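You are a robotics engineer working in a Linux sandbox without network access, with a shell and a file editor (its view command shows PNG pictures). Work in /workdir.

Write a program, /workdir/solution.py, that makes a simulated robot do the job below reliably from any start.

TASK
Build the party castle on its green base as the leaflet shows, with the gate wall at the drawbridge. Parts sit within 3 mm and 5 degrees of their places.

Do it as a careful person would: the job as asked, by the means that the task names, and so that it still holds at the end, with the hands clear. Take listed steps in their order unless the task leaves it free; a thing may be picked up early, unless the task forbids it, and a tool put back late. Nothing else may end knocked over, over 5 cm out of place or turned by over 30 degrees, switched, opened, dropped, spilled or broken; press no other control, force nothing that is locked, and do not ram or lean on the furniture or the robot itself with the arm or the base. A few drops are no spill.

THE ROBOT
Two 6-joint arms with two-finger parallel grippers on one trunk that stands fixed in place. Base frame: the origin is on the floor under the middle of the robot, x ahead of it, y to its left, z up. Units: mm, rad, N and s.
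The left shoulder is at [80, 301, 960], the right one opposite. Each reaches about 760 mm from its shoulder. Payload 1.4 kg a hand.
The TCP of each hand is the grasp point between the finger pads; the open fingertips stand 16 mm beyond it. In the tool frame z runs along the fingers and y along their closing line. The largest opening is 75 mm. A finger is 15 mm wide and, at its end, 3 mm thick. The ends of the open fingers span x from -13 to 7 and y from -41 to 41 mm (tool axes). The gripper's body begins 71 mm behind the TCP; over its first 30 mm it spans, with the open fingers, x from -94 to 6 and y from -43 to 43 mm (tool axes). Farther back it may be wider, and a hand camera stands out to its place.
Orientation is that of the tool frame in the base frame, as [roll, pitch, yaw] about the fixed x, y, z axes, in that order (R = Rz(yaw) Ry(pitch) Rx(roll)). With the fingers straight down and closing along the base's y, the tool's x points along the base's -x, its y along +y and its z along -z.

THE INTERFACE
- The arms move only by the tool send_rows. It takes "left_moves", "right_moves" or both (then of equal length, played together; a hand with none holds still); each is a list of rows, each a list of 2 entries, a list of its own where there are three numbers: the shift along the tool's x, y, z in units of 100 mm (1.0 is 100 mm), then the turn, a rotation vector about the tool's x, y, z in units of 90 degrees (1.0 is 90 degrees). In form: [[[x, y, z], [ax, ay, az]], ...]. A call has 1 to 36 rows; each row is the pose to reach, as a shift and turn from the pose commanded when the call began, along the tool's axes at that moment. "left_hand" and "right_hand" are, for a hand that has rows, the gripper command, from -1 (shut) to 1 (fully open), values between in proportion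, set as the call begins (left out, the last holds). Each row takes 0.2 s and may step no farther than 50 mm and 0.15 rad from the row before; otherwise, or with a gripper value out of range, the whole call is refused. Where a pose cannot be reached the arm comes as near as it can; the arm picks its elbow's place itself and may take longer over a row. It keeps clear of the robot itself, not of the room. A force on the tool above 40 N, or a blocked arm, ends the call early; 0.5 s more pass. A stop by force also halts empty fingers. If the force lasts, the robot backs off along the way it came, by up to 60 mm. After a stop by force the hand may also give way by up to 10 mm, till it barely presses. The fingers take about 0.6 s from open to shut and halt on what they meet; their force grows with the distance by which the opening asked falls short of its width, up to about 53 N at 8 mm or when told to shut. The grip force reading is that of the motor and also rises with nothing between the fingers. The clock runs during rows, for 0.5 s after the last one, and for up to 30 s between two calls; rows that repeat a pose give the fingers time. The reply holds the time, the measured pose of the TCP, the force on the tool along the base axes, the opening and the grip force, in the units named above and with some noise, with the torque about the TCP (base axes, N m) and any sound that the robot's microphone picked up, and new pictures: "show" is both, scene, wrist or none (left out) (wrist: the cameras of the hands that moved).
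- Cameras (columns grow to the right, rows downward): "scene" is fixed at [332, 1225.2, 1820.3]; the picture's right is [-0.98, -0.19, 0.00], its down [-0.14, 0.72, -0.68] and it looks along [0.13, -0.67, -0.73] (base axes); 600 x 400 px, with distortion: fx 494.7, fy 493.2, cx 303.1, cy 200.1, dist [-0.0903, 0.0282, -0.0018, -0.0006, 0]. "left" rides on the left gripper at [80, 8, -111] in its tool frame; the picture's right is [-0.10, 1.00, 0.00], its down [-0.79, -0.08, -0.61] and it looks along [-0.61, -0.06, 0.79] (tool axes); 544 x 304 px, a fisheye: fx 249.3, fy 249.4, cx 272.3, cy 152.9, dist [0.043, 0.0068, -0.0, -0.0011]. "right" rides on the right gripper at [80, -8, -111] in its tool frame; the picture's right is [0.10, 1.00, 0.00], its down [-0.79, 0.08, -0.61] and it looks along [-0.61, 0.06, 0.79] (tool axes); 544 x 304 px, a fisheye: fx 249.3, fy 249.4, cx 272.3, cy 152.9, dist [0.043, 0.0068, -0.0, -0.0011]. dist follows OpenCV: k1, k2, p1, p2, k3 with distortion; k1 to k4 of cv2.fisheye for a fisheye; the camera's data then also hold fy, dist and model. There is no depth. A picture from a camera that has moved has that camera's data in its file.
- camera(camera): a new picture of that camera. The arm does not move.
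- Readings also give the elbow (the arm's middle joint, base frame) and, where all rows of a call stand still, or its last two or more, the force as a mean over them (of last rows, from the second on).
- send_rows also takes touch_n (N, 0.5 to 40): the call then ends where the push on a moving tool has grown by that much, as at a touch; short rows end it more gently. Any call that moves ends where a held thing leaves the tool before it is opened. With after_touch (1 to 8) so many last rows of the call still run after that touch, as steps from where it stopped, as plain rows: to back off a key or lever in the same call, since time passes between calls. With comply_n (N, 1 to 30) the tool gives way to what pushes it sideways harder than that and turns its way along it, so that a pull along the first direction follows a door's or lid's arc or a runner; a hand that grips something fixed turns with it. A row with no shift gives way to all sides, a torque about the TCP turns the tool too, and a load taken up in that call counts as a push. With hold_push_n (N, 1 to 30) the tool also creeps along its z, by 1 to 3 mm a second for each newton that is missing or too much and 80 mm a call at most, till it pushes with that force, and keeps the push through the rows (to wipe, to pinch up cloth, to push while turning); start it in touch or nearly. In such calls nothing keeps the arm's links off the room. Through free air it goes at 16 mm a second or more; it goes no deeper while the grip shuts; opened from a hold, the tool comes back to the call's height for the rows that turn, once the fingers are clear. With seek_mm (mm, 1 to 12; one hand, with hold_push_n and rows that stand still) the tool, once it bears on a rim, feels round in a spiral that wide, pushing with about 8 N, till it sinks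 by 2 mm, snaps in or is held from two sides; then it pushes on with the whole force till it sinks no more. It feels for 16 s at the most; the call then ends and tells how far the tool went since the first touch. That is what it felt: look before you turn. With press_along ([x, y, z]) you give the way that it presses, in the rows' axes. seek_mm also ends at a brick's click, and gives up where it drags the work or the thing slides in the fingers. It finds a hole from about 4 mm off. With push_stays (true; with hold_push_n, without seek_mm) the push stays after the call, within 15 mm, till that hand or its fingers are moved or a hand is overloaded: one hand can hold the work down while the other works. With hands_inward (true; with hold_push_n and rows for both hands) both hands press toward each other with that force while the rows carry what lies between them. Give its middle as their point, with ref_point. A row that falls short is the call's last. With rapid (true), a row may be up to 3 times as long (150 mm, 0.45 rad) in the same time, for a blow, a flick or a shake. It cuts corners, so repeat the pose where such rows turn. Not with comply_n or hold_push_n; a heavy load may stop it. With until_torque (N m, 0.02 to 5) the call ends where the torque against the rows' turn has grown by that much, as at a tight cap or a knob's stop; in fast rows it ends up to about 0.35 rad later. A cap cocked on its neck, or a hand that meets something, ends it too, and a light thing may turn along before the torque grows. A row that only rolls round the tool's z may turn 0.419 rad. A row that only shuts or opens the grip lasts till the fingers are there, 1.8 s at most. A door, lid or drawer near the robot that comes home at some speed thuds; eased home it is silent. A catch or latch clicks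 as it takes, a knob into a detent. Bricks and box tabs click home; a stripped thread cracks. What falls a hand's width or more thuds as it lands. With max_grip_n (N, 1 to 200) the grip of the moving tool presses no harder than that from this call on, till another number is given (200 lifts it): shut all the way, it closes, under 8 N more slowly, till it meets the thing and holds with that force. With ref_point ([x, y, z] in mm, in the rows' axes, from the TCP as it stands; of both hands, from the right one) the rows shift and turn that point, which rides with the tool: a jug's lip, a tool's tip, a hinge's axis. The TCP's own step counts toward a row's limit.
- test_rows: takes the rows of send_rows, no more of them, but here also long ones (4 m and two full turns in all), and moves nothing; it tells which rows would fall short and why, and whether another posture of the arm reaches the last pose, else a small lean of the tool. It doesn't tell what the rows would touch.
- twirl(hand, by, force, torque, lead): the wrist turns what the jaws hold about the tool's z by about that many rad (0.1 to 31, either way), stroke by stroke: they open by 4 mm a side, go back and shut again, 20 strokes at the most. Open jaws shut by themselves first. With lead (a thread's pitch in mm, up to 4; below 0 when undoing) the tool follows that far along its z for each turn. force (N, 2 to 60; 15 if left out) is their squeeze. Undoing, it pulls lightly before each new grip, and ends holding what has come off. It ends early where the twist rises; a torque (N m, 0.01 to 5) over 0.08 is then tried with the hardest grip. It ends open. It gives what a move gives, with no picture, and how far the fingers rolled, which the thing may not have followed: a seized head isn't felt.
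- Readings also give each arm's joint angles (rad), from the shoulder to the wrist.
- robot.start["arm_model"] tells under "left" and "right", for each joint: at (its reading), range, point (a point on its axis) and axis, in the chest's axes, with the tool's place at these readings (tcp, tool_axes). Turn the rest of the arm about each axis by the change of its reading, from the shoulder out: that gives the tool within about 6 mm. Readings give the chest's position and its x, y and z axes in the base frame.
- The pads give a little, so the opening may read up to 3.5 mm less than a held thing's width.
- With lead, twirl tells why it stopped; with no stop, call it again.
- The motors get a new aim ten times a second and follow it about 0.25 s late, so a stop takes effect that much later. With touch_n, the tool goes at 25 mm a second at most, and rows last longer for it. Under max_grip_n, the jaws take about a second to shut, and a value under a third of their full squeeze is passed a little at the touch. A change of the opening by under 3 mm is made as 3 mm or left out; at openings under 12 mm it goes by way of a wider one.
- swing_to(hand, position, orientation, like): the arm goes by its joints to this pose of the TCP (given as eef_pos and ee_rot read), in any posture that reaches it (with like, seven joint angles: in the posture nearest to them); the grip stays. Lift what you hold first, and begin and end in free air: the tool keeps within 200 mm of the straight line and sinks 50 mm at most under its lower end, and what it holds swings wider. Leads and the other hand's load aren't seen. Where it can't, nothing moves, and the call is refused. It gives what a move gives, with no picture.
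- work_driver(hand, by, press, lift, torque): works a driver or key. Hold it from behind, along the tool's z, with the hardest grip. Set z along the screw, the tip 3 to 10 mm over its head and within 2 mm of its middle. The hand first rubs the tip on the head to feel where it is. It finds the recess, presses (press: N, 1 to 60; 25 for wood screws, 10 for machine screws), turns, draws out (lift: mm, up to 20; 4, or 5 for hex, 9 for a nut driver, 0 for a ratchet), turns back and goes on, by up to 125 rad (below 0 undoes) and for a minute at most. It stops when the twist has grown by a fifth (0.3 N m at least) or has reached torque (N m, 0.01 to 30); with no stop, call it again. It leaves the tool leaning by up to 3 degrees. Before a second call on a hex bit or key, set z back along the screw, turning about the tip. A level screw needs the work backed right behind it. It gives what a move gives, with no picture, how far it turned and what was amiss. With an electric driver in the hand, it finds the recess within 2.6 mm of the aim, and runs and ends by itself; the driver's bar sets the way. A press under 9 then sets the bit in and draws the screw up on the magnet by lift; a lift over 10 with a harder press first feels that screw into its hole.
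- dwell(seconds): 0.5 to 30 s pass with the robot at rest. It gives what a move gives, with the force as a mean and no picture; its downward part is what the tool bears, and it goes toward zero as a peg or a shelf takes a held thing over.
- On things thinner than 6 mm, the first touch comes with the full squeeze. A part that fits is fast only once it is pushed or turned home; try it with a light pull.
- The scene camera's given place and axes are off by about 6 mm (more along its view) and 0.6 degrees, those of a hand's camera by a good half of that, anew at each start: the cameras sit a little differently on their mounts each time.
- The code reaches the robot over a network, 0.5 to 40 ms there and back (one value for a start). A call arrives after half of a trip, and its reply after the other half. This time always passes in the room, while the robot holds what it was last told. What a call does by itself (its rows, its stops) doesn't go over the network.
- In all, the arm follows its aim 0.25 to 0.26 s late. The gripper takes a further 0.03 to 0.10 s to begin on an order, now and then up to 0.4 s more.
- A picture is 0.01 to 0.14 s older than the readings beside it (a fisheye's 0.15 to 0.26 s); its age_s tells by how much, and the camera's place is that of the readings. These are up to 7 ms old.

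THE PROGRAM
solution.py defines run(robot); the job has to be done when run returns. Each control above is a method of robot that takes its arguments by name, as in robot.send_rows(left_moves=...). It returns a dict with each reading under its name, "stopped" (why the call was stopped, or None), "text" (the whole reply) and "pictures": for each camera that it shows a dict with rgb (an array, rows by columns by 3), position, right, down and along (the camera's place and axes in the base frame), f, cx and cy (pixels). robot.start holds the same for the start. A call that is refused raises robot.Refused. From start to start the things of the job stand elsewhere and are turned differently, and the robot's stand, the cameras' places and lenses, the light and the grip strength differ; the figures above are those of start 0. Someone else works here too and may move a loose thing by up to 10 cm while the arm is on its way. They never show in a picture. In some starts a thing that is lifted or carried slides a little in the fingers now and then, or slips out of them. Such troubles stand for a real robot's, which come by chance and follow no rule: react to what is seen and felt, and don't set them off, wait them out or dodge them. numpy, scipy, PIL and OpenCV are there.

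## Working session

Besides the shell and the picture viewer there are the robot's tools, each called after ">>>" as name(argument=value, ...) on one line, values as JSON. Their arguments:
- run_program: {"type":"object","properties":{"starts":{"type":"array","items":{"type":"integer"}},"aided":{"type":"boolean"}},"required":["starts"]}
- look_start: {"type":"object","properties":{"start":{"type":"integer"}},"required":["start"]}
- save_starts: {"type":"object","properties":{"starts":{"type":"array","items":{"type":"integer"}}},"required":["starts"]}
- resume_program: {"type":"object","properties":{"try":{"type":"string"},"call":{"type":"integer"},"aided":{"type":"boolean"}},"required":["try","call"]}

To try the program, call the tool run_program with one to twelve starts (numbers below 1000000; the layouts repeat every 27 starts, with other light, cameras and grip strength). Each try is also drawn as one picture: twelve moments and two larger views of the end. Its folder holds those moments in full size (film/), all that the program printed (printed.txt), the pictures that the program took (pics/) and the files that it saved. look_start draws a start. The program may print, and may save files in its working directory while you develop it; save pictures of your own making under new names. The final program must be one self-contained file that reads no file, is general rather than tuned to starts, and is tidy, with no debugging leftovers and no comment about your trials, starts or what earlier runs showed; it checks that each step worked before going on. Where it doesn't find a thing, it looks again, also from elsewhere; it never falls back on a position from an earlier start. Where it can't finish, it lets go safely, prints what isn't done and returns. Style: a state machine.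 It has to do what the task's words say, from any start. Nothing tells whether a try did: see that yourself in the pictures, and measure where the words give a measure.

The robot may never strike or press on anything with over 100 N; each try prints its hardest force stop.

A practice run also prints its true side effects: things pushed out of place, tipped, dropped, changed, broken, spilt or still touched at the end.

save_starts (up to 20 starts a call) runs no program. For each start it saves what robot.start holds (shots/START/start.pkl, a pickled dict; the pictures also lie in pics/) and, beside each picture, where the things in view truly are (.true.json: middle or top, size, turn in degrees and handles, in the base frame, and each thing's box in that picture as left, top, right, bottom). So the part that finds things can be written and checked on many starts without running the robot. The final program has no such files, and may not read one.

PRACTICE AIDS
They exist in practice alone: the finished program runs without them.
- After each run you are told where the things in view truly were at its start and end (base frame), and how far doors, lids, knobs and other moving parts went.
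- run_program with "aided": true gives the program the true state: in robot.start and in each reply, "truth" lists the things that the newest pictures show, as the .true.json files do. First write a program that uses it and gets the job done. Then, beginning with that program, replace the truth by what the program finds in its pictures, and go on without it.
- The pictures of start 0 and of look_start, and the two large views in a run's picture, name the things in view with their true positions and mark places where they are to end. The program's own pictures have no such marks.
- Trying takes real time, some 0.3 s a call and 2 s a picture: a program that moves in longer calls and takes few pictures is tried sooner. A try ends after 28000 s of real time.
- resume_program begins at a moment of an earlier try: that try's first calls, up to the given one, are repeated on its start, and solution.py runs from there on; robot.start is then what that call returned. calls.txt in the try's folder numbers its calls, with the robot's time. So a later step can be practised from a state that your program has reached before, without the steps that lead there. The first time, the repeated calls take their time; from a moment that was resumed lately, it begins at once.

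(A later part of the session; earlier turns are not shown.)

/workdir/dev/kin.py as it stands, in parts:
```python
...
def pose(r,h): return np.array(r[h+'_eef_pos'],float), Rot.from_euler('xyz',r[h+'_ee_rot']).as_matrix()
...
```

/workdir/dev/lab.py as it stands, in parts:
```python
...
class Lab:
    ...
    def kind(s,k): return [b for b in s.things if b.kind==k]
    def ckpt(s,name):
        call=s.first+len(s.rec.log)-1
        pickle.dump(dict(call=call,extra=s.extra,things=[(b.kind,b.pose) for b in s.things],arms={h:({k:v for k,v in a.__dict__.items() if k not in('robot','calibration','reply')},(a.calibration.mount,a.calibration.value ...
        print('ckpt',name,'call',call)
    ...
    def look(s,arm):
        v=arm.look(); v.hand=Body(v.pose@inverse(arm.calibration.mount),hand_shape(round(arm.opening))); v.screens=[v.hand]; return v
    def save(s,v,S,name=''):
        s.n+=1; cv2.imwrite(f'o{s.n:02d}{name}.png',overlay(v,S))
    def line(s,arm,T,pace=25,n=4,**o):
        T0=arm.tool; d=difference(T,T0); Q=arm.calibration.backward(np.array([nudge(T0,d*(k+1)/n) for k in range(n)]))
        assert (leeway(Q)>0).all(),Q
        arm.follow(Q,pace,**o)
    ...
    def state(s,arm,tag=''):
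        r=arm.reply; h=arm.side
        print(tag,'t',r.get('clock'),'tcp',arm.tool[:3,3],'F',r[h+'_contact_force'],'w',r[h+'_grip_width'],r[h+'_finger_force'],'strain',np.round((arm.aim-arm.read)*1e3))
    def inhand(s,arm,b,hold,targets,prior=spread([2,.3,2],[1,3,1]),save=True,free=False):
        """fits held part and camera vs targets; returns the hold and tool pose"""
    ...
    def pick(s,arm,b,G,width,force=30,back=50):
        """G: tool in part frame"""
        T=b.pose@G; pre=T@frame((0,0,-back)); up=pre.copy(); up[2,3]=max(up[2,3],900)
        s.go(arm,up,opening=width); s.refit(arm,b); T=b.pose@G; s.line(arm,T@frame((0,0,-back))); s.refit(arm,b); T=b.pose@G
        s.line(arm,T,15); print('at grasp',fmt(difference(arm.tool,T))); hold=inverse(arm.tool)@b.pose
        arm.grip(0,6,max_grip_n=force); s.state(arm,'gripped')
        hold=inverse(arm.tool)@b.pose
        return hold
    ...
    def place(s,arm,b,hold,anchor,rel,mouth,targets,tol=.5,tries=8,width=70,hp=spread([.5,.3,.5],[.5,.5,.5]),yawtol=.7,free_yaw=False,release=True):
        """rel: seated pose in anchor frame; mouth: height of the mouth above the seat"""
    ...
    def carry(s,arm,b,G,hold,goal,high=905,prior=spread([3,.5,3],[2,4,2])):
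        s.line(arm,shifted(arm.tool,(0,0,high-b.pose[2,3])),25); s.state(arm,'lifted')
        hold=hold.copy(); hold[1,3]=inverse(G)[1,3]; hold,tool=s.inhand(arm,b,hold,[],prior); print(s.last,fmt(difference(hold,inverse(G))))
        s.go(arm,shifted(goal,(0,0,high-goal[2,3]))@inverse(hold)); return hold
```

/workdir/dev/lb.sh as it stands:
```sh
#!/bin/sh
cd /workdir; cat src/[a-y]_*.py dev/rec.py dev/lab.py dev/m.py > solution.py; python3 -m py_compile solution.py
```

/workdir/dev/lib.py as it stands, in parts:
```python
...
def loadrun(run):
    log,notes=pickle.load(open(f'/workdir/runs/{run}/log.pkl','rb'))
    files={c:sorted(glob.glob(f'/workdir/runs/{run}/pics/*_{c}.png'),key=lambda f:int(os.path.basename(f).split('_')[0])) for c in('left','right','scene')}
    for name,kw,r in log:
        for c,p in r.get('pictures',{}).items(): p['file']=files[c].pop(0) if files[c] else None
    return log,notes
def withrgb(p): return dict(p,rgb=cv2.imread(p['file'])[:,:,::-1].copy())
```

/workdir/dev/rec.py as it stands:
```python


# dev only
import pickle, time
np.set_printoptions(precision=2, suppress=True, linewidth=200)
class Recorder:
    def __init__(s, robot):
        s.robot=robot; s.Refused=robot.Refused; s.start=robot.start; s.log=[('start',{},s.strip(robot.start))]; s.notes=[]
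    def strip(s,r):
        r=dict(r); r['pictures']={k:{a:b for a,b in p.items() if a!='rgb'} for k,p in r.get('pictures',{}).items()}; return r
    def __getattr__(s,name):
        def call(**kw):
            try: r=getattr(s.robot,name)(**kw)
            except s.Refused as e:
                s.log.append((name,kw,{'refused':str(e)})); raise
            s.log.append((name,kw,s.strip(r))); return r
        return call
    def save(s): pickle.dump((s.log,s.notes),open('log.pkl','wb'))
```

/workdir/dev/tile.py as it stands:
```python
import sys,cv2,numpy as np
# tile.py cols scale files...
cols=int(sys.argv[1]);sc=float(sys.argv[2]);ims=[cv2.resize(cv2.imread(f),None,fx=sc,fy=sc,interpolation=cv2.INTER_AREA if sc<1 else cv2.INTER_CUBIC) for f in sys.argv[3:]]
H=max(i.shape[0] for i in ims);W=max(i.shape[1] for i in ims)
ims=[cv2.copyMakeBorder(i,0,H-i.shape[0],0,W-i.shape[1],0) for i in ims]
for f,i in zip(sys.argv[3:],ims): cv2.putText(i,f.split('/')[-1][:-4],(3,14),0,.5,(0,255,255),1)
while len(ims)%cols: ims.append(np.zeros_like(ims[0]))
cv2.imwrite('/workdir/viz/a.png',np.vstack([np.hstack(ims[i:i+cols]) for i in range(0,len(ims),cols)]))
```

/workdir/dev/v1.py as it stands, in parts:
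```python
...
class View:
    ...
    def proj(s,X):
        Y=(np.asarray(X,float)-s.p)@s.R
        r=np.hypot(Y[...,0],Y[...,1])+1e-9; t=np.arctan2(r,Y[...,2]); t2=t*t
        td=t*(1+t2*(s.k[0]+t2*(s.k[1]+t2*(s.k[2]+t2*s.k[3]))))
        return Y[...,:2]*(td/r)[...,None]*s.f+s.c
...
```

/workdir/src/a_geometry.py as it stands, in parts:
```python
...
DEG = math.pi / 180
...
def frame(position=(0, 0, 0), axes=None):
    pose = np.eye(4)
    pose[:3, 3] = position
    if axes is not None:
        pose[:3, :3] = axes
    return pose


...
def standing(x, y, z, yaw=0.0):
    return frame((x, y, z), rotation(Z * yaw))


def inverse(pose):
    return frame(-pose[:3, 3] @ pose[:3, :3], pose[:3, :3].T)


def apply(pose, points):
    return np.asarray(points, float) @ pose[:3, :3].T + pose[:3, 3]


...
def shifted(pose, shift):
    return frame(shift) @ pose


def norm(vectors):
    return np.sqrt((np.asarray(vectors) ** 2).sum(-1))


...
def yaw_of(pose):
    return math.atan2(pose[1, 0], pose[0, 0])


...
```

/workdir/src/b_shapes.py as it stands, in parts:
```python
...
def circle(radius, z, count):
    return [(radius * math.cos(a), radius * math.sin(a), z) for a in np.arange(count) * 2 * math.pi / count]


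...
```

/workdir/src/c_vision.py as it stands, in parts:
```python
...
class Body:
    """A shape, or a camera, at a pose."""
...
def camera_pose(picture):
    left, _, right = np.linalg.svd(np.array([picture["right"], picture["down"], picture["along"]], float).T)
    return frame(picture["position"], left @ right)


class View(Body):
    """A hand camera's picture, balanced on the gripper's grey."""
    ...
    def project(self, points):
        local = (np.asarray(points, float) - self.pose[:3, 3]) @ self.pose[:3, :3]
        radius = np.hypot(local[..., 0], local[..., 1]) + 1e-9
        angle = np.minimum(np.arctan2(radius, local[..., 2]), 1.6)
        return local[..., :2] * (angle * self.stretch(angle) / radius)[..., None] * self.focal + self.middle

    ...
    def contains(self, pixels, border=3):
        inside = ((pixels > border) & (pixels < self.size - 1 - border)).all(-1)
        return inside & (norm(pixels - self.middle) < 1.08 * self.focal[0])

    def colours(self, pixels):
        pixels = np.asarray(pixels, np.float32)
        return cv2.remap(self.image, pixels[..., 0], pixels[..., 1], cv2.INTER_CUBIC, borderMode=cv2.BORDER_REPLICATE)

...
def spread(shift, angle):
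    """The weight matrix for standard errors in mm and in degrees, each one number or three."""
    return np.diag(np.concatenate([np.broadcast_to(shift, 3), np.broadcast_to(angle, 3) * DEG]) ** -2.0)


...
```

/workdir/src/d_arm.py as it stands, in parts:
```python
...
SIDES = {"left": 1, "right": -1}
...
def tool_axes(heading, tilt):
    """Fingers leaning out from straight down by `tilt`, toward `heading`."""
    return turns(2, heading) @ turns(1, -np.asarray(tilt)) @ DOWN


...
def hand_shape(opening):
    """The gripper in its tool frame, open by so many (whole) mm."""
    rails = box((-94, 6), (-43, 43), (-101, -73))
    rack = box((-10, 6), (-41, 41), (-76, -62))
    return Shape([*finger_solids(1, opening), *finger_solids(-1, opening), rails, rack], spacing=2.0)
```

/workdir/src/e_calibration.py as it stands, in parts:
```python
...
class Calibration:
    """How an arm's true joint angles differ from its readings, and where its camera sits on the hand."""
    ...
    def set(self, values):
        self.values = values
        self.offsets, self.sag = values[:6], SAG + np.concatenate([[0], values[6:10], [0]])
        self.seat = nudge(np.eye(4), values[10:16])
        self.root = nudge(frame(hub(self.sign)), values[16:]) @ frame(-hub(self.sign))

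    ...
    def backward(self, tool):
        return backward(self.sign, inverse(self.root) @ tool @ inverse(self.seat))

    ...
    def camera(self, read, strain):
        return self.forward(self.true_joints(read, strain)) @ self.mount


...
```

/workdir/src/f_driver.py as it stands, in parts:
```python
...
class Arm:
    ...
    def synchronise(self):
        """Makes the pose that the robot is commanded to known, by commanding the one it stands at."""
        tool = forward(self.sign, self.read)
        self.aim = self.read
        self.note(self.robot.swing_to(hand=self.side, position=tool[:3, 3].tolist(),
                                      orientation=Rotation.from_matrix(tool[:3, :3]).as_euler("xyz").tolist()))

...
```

```bash
cd /workdir/dev; cat > p5.py <<'E'
from lib import *
def wire(im,proj,xs,ys,zs,col,sc):
    C=list(itertools.product(xs,ys,zs))
    for a,b in itertools.combinations(C,2):
        if sum(u!=w for u,w in zip(a,b))==1:
            for p in proj(np.linspace(a,b,60)): cv2.circle(im,tuple(np.round((p+.5)*sc-.5).astype(int).tolist()),1,col,-1)
d=pickle.load(open('../shots/2/start.pkl','rb'));p=d['pictures']['scene'];T=camera_pose(p)
def sproj(P): return cv2.projectPoints(apply(inverse(T),P),np.zeros(3),np.zeros(3),np.array([[p['f'],0,p['cx']],[0,p['fy'],p['cy']],[0,0,1.]]),np.array(p['dist']))[0][:,0]
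box=[(-80,180),(-425,425),(815,855)]
im=cv2.resize(p['rgb'],None,fx=2,fy=2,interpolation=cv2.INTER_CUBIC);im=(255*(im/255.)**.6).astype(np.uint8);wire(im,sproj,*box,(255,0,0),2);ims=[im[:,500:].copy()]
c=pickle.load(open('../runs/011_start2/cal.pkl','rb'))['arms']
for run,h,ks in(('018_start2','right',(0,)),('019_start2','left',(2,)),('011_start2','left',(3,7))):
    log,N=loadrun(run);P=[r['pictures'][h] for n,k,r in log if n=='camera' and h in r['pictures']]
    a,(m,val)=c[h];cal=Calibration(SIDES[h],m);cal.set(val)
    for k in ks:
        read=backward(SIDES[h],camera_pose(P[k])@inverse(a['given_mount']));v=View(withrgb(P[k]),cal.camera(read,np.zeros(6)))
        im=cv2.resize(np.clip(v.image,0,255),None,fx=1.3,fy=1.3);im=(255*(im/255.)**.6).astype(np.uint8);wire(im,v.project,*box,(255,0,0),1.3);ims.append(im[::-1,::-1].copy())
cv2.imwrite('../viz/a.png',np.hstack([ims[0][:790],np.vstack(ims[1:3])[:790]])[:,:,::-1])
E
python3 p5.py
```

```text
(no output)
```

View /workdir/viz/a.png

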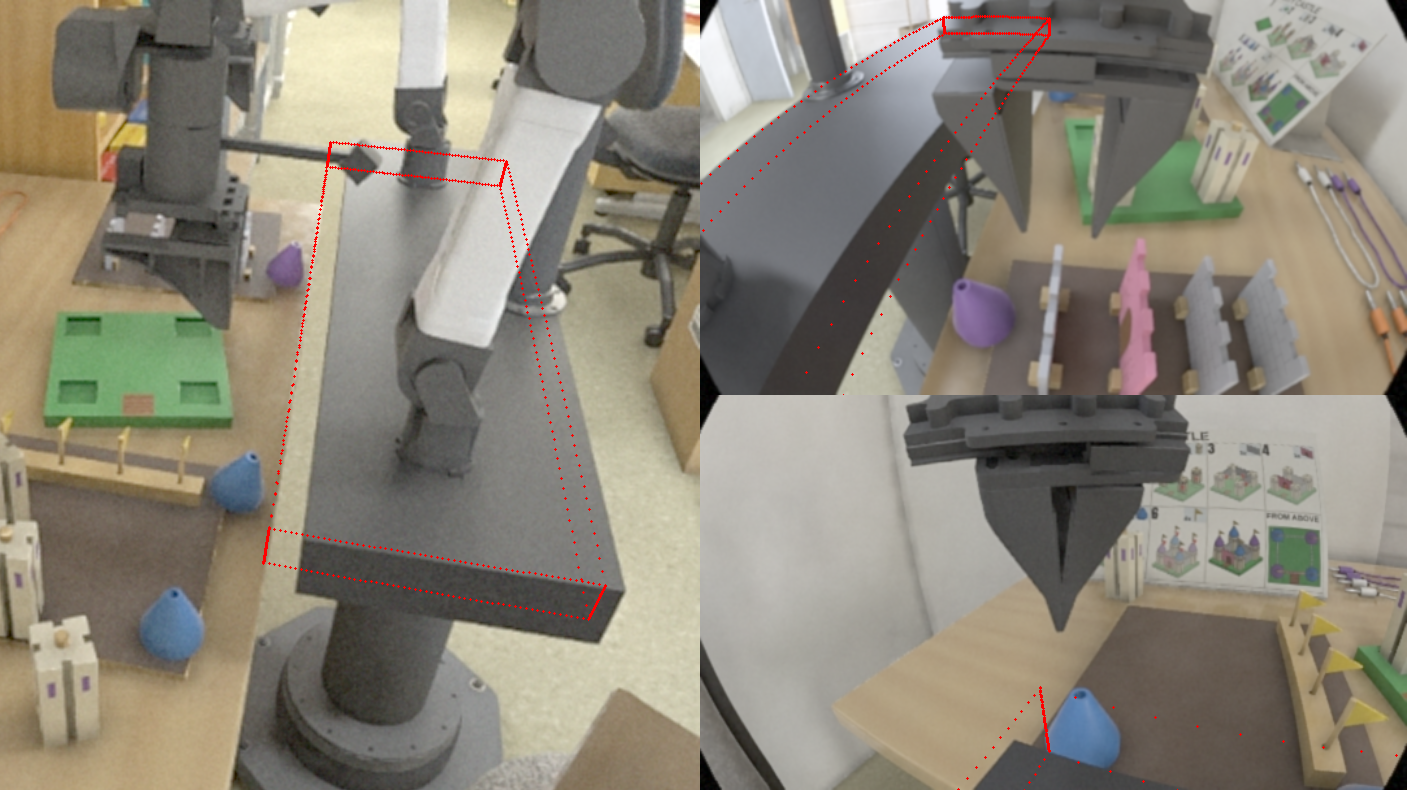

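```bash
cd /workdir/dev; cat > p6.py <<'E'
exec(open('p5.py').read().split('box=[')[0])
c=pickle.load(open('../runs/011_start2/cal.pkl','rb'))['arms'];V=[]
for run,h,k in(('018_start2','right',0),('019_start2','left',2)):
    log,N=loadrun(run);P=[r['pictures'][h] for n,kk,r in log if n=='camera' and h in r['pictures']]
    a,(m,val)=c[h];cal=Calibration(SIDES[h],m);cal.set(val)
    V.append(View(withrgb(P[k]),cal.camera(backward(SIDES[h],camera_pose(P[k])@inverse(a['given_mount'])),np.zeros(6))))
un=lambda x,y,oy:np.array([543-(x-700)/1.3,303-(y-oy)/1.3])
def res(v):
    xf,xb,y,zt,zb=v
    r=list((sproj(np.array([[xf,y,zt],[xf,y,zb],[xb,y,zt],[xb,y,zb]]))-(np.array([[301,541],[297,590],[624,591],[599,641]])+[500,0])/2).ravel()*.5)
    for (x,yy),z in(((762,390),zt),((937,130),zt),((835,390),zb),((955,180),zb)):
        r.append(norm(V[0].project(np.linspace([xf,-400,z],[xf,400,z],2000))-un(x,yy,0)).min()*.5)
    return np.r_[r,(V[1].project([xf,y,zt])-un(1015,741,395))*.3]
r=least_squares(res,[160,-100,420,890,830.]);print(r.x,r.fun)
E
python3 p6.py; python3 - <<'E'
import cv2
im=cv2.imread('/workdir/runs/018_start2/film/'+sorted(__import__('os').listdir('/workdir/runs/018_start2/film'))[0]);print(im.shape)
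E
ls /workdir/runs/018_start2/film
```

```text
[155.4  -97.35 422.65 850.03 785.8 ] [-0.69 -1.36 -2.17 -0.33  0.29 -0.13 -0.37  0.52  0.27  0.45  0.85  2.16  0.71 -0.95]
(400, 640, 3)
00_117s.png
01_133s.png
02_143s.png
03_163s.png
04_184s.png
05_205s.png
06_216s.png
07_245s.png
08_277s.png
09_309s.png
10_327s.png
11_348s.png
```

```bash
cd /workdir; python3 - <<'E'
s=open('dev/m.py').read()
open('dev/m_probe.py','w').write(s)
E
cat > dev/m.py <<'E'


def run(robot):
    lab=Lab(robot,load='018_start2/walls'); L=lab.L; T=lab.kind('tower'); base=lab.base; A,C,D=T[0],T[1],T[2]; W=lab.kind('wall')
    W[2].pose=standing(473,-203.4,739,-87.4*DEG)
    try:
        L.synchronise()
        r=lab.kind('blue roof')[1]; r.pose=standing(*r.pose[:3,3],1.2)
        G=frame((5,0,3),tool_axes(0,5*DEG))@frame((-6.15,0,-16))@frame((11,0,0)); G=frame((0,0,19.5),tool_axes(0,5*DEG))
        hold=lab.pick(L,r,G,74,force=25,back=55); rel=standing(0,0,100,-.4)
        f=lambda:standing(*apply(A.pose,(0,0,100))-[0,0,100])
        hold=lab.carry(L,r,G,hold,f()@rel,885); lab.ckpt('r1')
        lab.place(L,r,hold,f,rel,10,[A],tol=1,width=74,yawtol=5); lab.line(L,shifted(L.tool,(0,0,60)))
        lab.ckpt('roof')
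        fl=lab.kind('flag')[1]; fl.pose=standing(*fl.pose[:3,3],yaw_of(fl.pose)); G=frame((16,0,54),tool_axes(math.pi/2,10*DEG))
        hold=lab.pick(L,fl,G,60,force=12,back=45); lab.save(lab.look(L),[],'flag')
        lab.line(L,shifted(L.tool,(0,0,50)),10); hold,tool=lab.inhand(L,fl,hold,[],spread(3,8)); print(lab.last); lab.state(L)
        lab.extra['hold']=hold; lab.ckpt('flag')
    finally: lab.rec.save()
E
dev/lb.sh
```

```text
(no output)
```

>>> resume_program(try="018_start2", call=212)

```text
start 2: the program ran to its end; ended at 402 s after 35 calls; force stops 0; side effects: castle flag1 is still touched; picture: runs/021_start2/film.png
truly, at the start (base frame, mm): castle base middle [379.0, 66.0, 739.0], turned -167.0 degrees; castle tower middle [398.0, 470.0, 794.0], turned 98.0 degrees; castle wall middle [412.0, -201.0, 770.0], turned -87.0 degrees; tower roof middle [260.0, 456.0, 766.0], turned 92.0 degrees; castle flag middle [287.0, 263.0, 769.0], turned -90.0 degrees; castle tower middle [447.0, 370.0, 794.0], turned -128.0 degrees; castle wall middle [288.0, -208.0, 770.0], turned -87.0 degrees; tower roof middle [224.0, -200.0, 763.0], turned 97.0 degrees; castle flag middle [349.0, 263.0, 769.0], turned -90.0 degrees; castle tower middle [568.0, 514.0, 785.0], turned 75.0 degrees; castle wall middle [474.0, -198.0, 770.0], turned -87.0 degrees; tower roof middle [329.0, -354.0, 766.0], turned 102.0 degrees; castle flag middle [411.0, 263.0, 769.0], turned -90.0 degrees; castle tower middle [326.0, 553.0, 785.0], turned -63.0 degrees; gate wall middle [350.0, -205.0, 778.0], turned -87.0 degrees; tower roof middle [226.0, 262.0, 763.0], turned -55.0 degrees
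truly, at the end (base frame, mm): castle base middle [379.0, 66.0, 739.0], turned -167.0 degrees; castle tower middle [328.0, -23.0, 795.0], turned 13.0 degrees; castle wall middle [412.0, -201.0, 770.0], turned -87.0 degrees; tower roof middle [433.0, 145.0, 867.0], turned 2.0 degrees; castle flag middle [287.0, 263.0, 769.0], turned -90.0 degrees; castle tower middle [464.0, 8.0, 795.0], turned 103.0 degrees; castle wall middle [395.0, -7.0, 779.0], turned -167.0 degrees; tower roof middle [224.0, -200.0, 763.0], turned 97.0 degrees; castle flag middle [368.0, 277.0, 822.0], turned -5.0 degrees; castle tower middle [568.0, 514.0, 785.0], turned 75.0 degrees; castle wall middle [473.0, -198.0, 770.0], turned -87.0 degrees; tower roof middle [329.0, -354.0, 766.0], turned 102.0 degrees; castle flag middle [411.0, 263.0, 769.0], turned -90.0 degrees; castle tower middle [432.0, 145.0, 795.0], turned -77.0 degrees; gate wall middle [350.0, -205.0, 778.0], turned -87.0 degrees; tower roof middle [226.0, 262.0, 763.0], turned -55.0 degrees
refit blue roof [264.17 452.92 738.72] 68.7 51 60
refit blue roof [264.53 453.12 738.6 ] 68.7 86 94
at grasp [-4.14 -1.9  -1.85 -0.46  0.9  -0.12]
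gripped t 359.6 tcp [261.63 453.09 756.08] F [1.7, 1.0, 1.0] w 52.1 25.5 strain [-0.  5.  4. -8.  7. -2.]
lifted t 362.1 tcp [262.47 452.35 905.8 ] F [1.0, 0.2, -2.4] w 52.1 25.3 strain [  1.  -5. -13.   6.   1.  -1.]
{'cam': array([0., 0., 0., 0., 0., 0.]), 'hold': array([-2.21, -0.15,  0.14,  0.2 , -0.62,  0.86]), 'n': [(73, 80)]} [-3.51 -0.15 -1.79  0.56 -0.97  0.89]
ckpt r1 call 222
  0 [-1.84  2.93 -0.    0.23  0.56  0.23] h 11.8 [(76, 83), (69, 91), (210, 253)]
  1 [ 1.89 -0.37  0.   -0.38  0.02  0.21] h 12.9 [(76, 83), (60, 81), (199, 233)]
  2 [ 1.68 -0.64  0.   -0.17 -0.16 -0.08] h 11.6 [(77, 84), (59, 82), (199, 236)]
  3 [ 0.8   0.09  0.   -0.24  0.01  0.04] h 12.6 [(76, 83), (60, 82), (198, 242)]
    entered? [-1.18  0.04 -5.83  0.35  0.65 -0.31] [-2.8, 1.4, -0.1]
    seated? [ 0.12 -0.03  1.88 -0.2  -0.46 -0.14] [5.5, -2.7, 1.6] [(78, 82), (76, 98), (183, 212)]
    released [ 0.39 -0.18  0.68 -0.01  0.33  0.26] [(81, 94), (81, 101), (131, 144)]
ckpt roof call 238
refit flag [350.32 282.74 738.86] -91.6 49 122
refit flag [349.08 284.19 741.55] -93.1 43 123
at grasp [-0.53  1.94 -2.99  0.52  0.53 -0.27]
gripped t 399.6 tcp [351.92 272.44 794.16] F [2.7, -0.1, 0.2] w 4.1 12.8 strain [  3.   6.   8.   2. -15.   2.]
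{'cam': array([ 0.,  0.,  0., -0., -0.,  0.]), 'hold': array([ 3.25, -0.44, -0.14, -0.96,  4.22, -3.68]), 'n': [(44, 94)]}
 t 402.2 tcp [353.44 273.03 847.48] F [0.0, 0.0, -2.8] w 4.1 12.5 strain [  1.  -8. -10.   7.  -1.  -1.]
ckpt flag call 247
```

```bash
cd /workdir; ls runs/021_start2/*.png; python3 dev/tile.py 2 0.75 runs/021_start2/o04.png runs/021_start2/o07.png runs/021_start2/o08.png runs/021_start2/o09.png runs/021_start2/o10flag.png runs/021_start2/o11.png
```

```text
runs/021_start2/film.png
runs/021_start2/o01.png
runs/021_start2/o02.png
runs/021_start2/o03.png
runs/021_start2/o04.png
runs/021_start2/o05.png
runs/021_start2/o06.png
runs/021_start2/o07.png
runs/021_start2/o08.png
runs/021_start2/o09.png
runs/021_start2/o10flag.png
runs/021_start2/o11.png
```

View /workdir/viz/a.png

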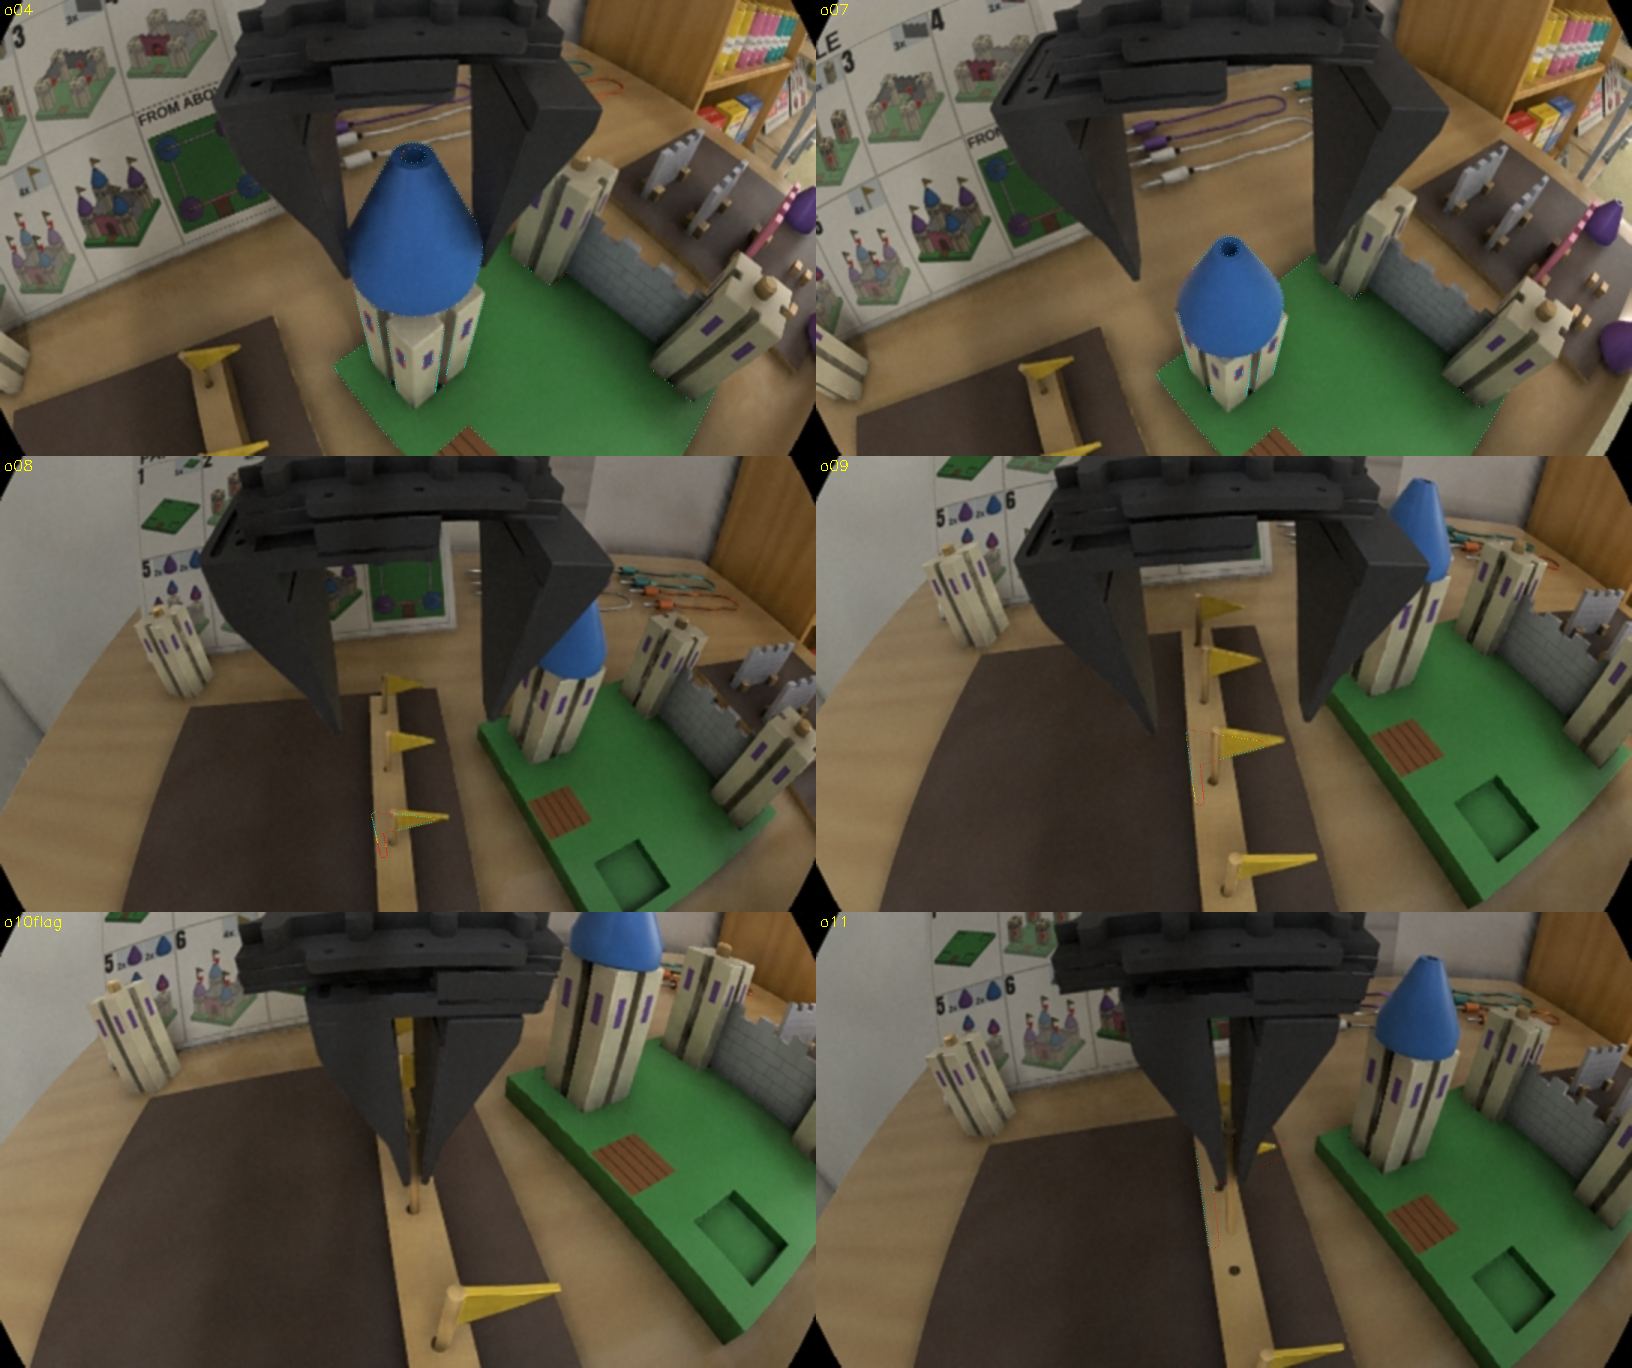

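```bash
cd /workdir/dev; cat >> lib.py <<'E'
def labviews(run,ck='011_start2/cal'):
    c=pickle.load(open(f'/workdir/runs/{ck}.pkl','rb'))['arms'];log,N=loadrun(run);V=[];op={'left':75,'right':75}
    for n,k,r in log:
        for h in SIDES:
            if h+'_grip_width' in r: op[h]=min(75,max(0,round(r[h+'_grip_width'])))
            if n=='camera' and h in r['pictures']:
                p=r['pictures'][h];a,(m,val)=c[h];cal=Calibration(SIDES[h],m);cal.set(val)
                v=View(withrgb(p),cal.camera(backward(SIDES[h],camera_pose(p)@inverse(a['given_mount'])),np.zeros(6)));v.side=h;v.mount=m
                v.screens=[Body(v.pose@inverse(m),hand_shape(op[h]))];V.append(v)
    return V
E
cat > p7.py <<'E'
from lib import *
V=labviews('011_start2')+labviews('018_start2')[:3]+labviews('021_start2')+labviews('017_start2')
xs=np.arange(150,800,1.);ys=np.arange(700,-520,-1.)
P=np.stack(np.broadcast_arrays(ys[None,:]*0+xs[::-1,None],ys[None,:],739.),-1)
best=np.full(P.shape[:2],1e9);im=np.zeros(P.shape)
for v in V:
    uv=v.project(P);ok=v.contains(uv)&(uv[...,1]<175+abs(uv[...,0]-272)*.6)
    r=P-v.pose[:3,3];c=norm(r)**2/abs(r[...,2]);m=ok&(c<best);im[m]=v.colours(uv)[m];best[m]=c[m]
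im=(255*(np.clip(im,0,255)/255)**.7).astype(np.uint8)
for x in range(200,800,100): cv2.line(im,(0,799-x),(1219,799-x),(255,255,255),1);cv2.putText(im,str(x),(0,797-x),0,.5,(255,255,0))
for y in range(-500,701,100): cv2.line(im,(700-y,0),(700-y,649),(255,255,255),1);cv2.putText(im,str(y),(702-y,12),0,.5,(255,255,0))
cv2.imwrite('../viz/a.png',cv2.resize(im,None,fx=1.3,fy=1.3)[:,:,::-1])
E
python3 p7.py
```

```text
(no output)
```

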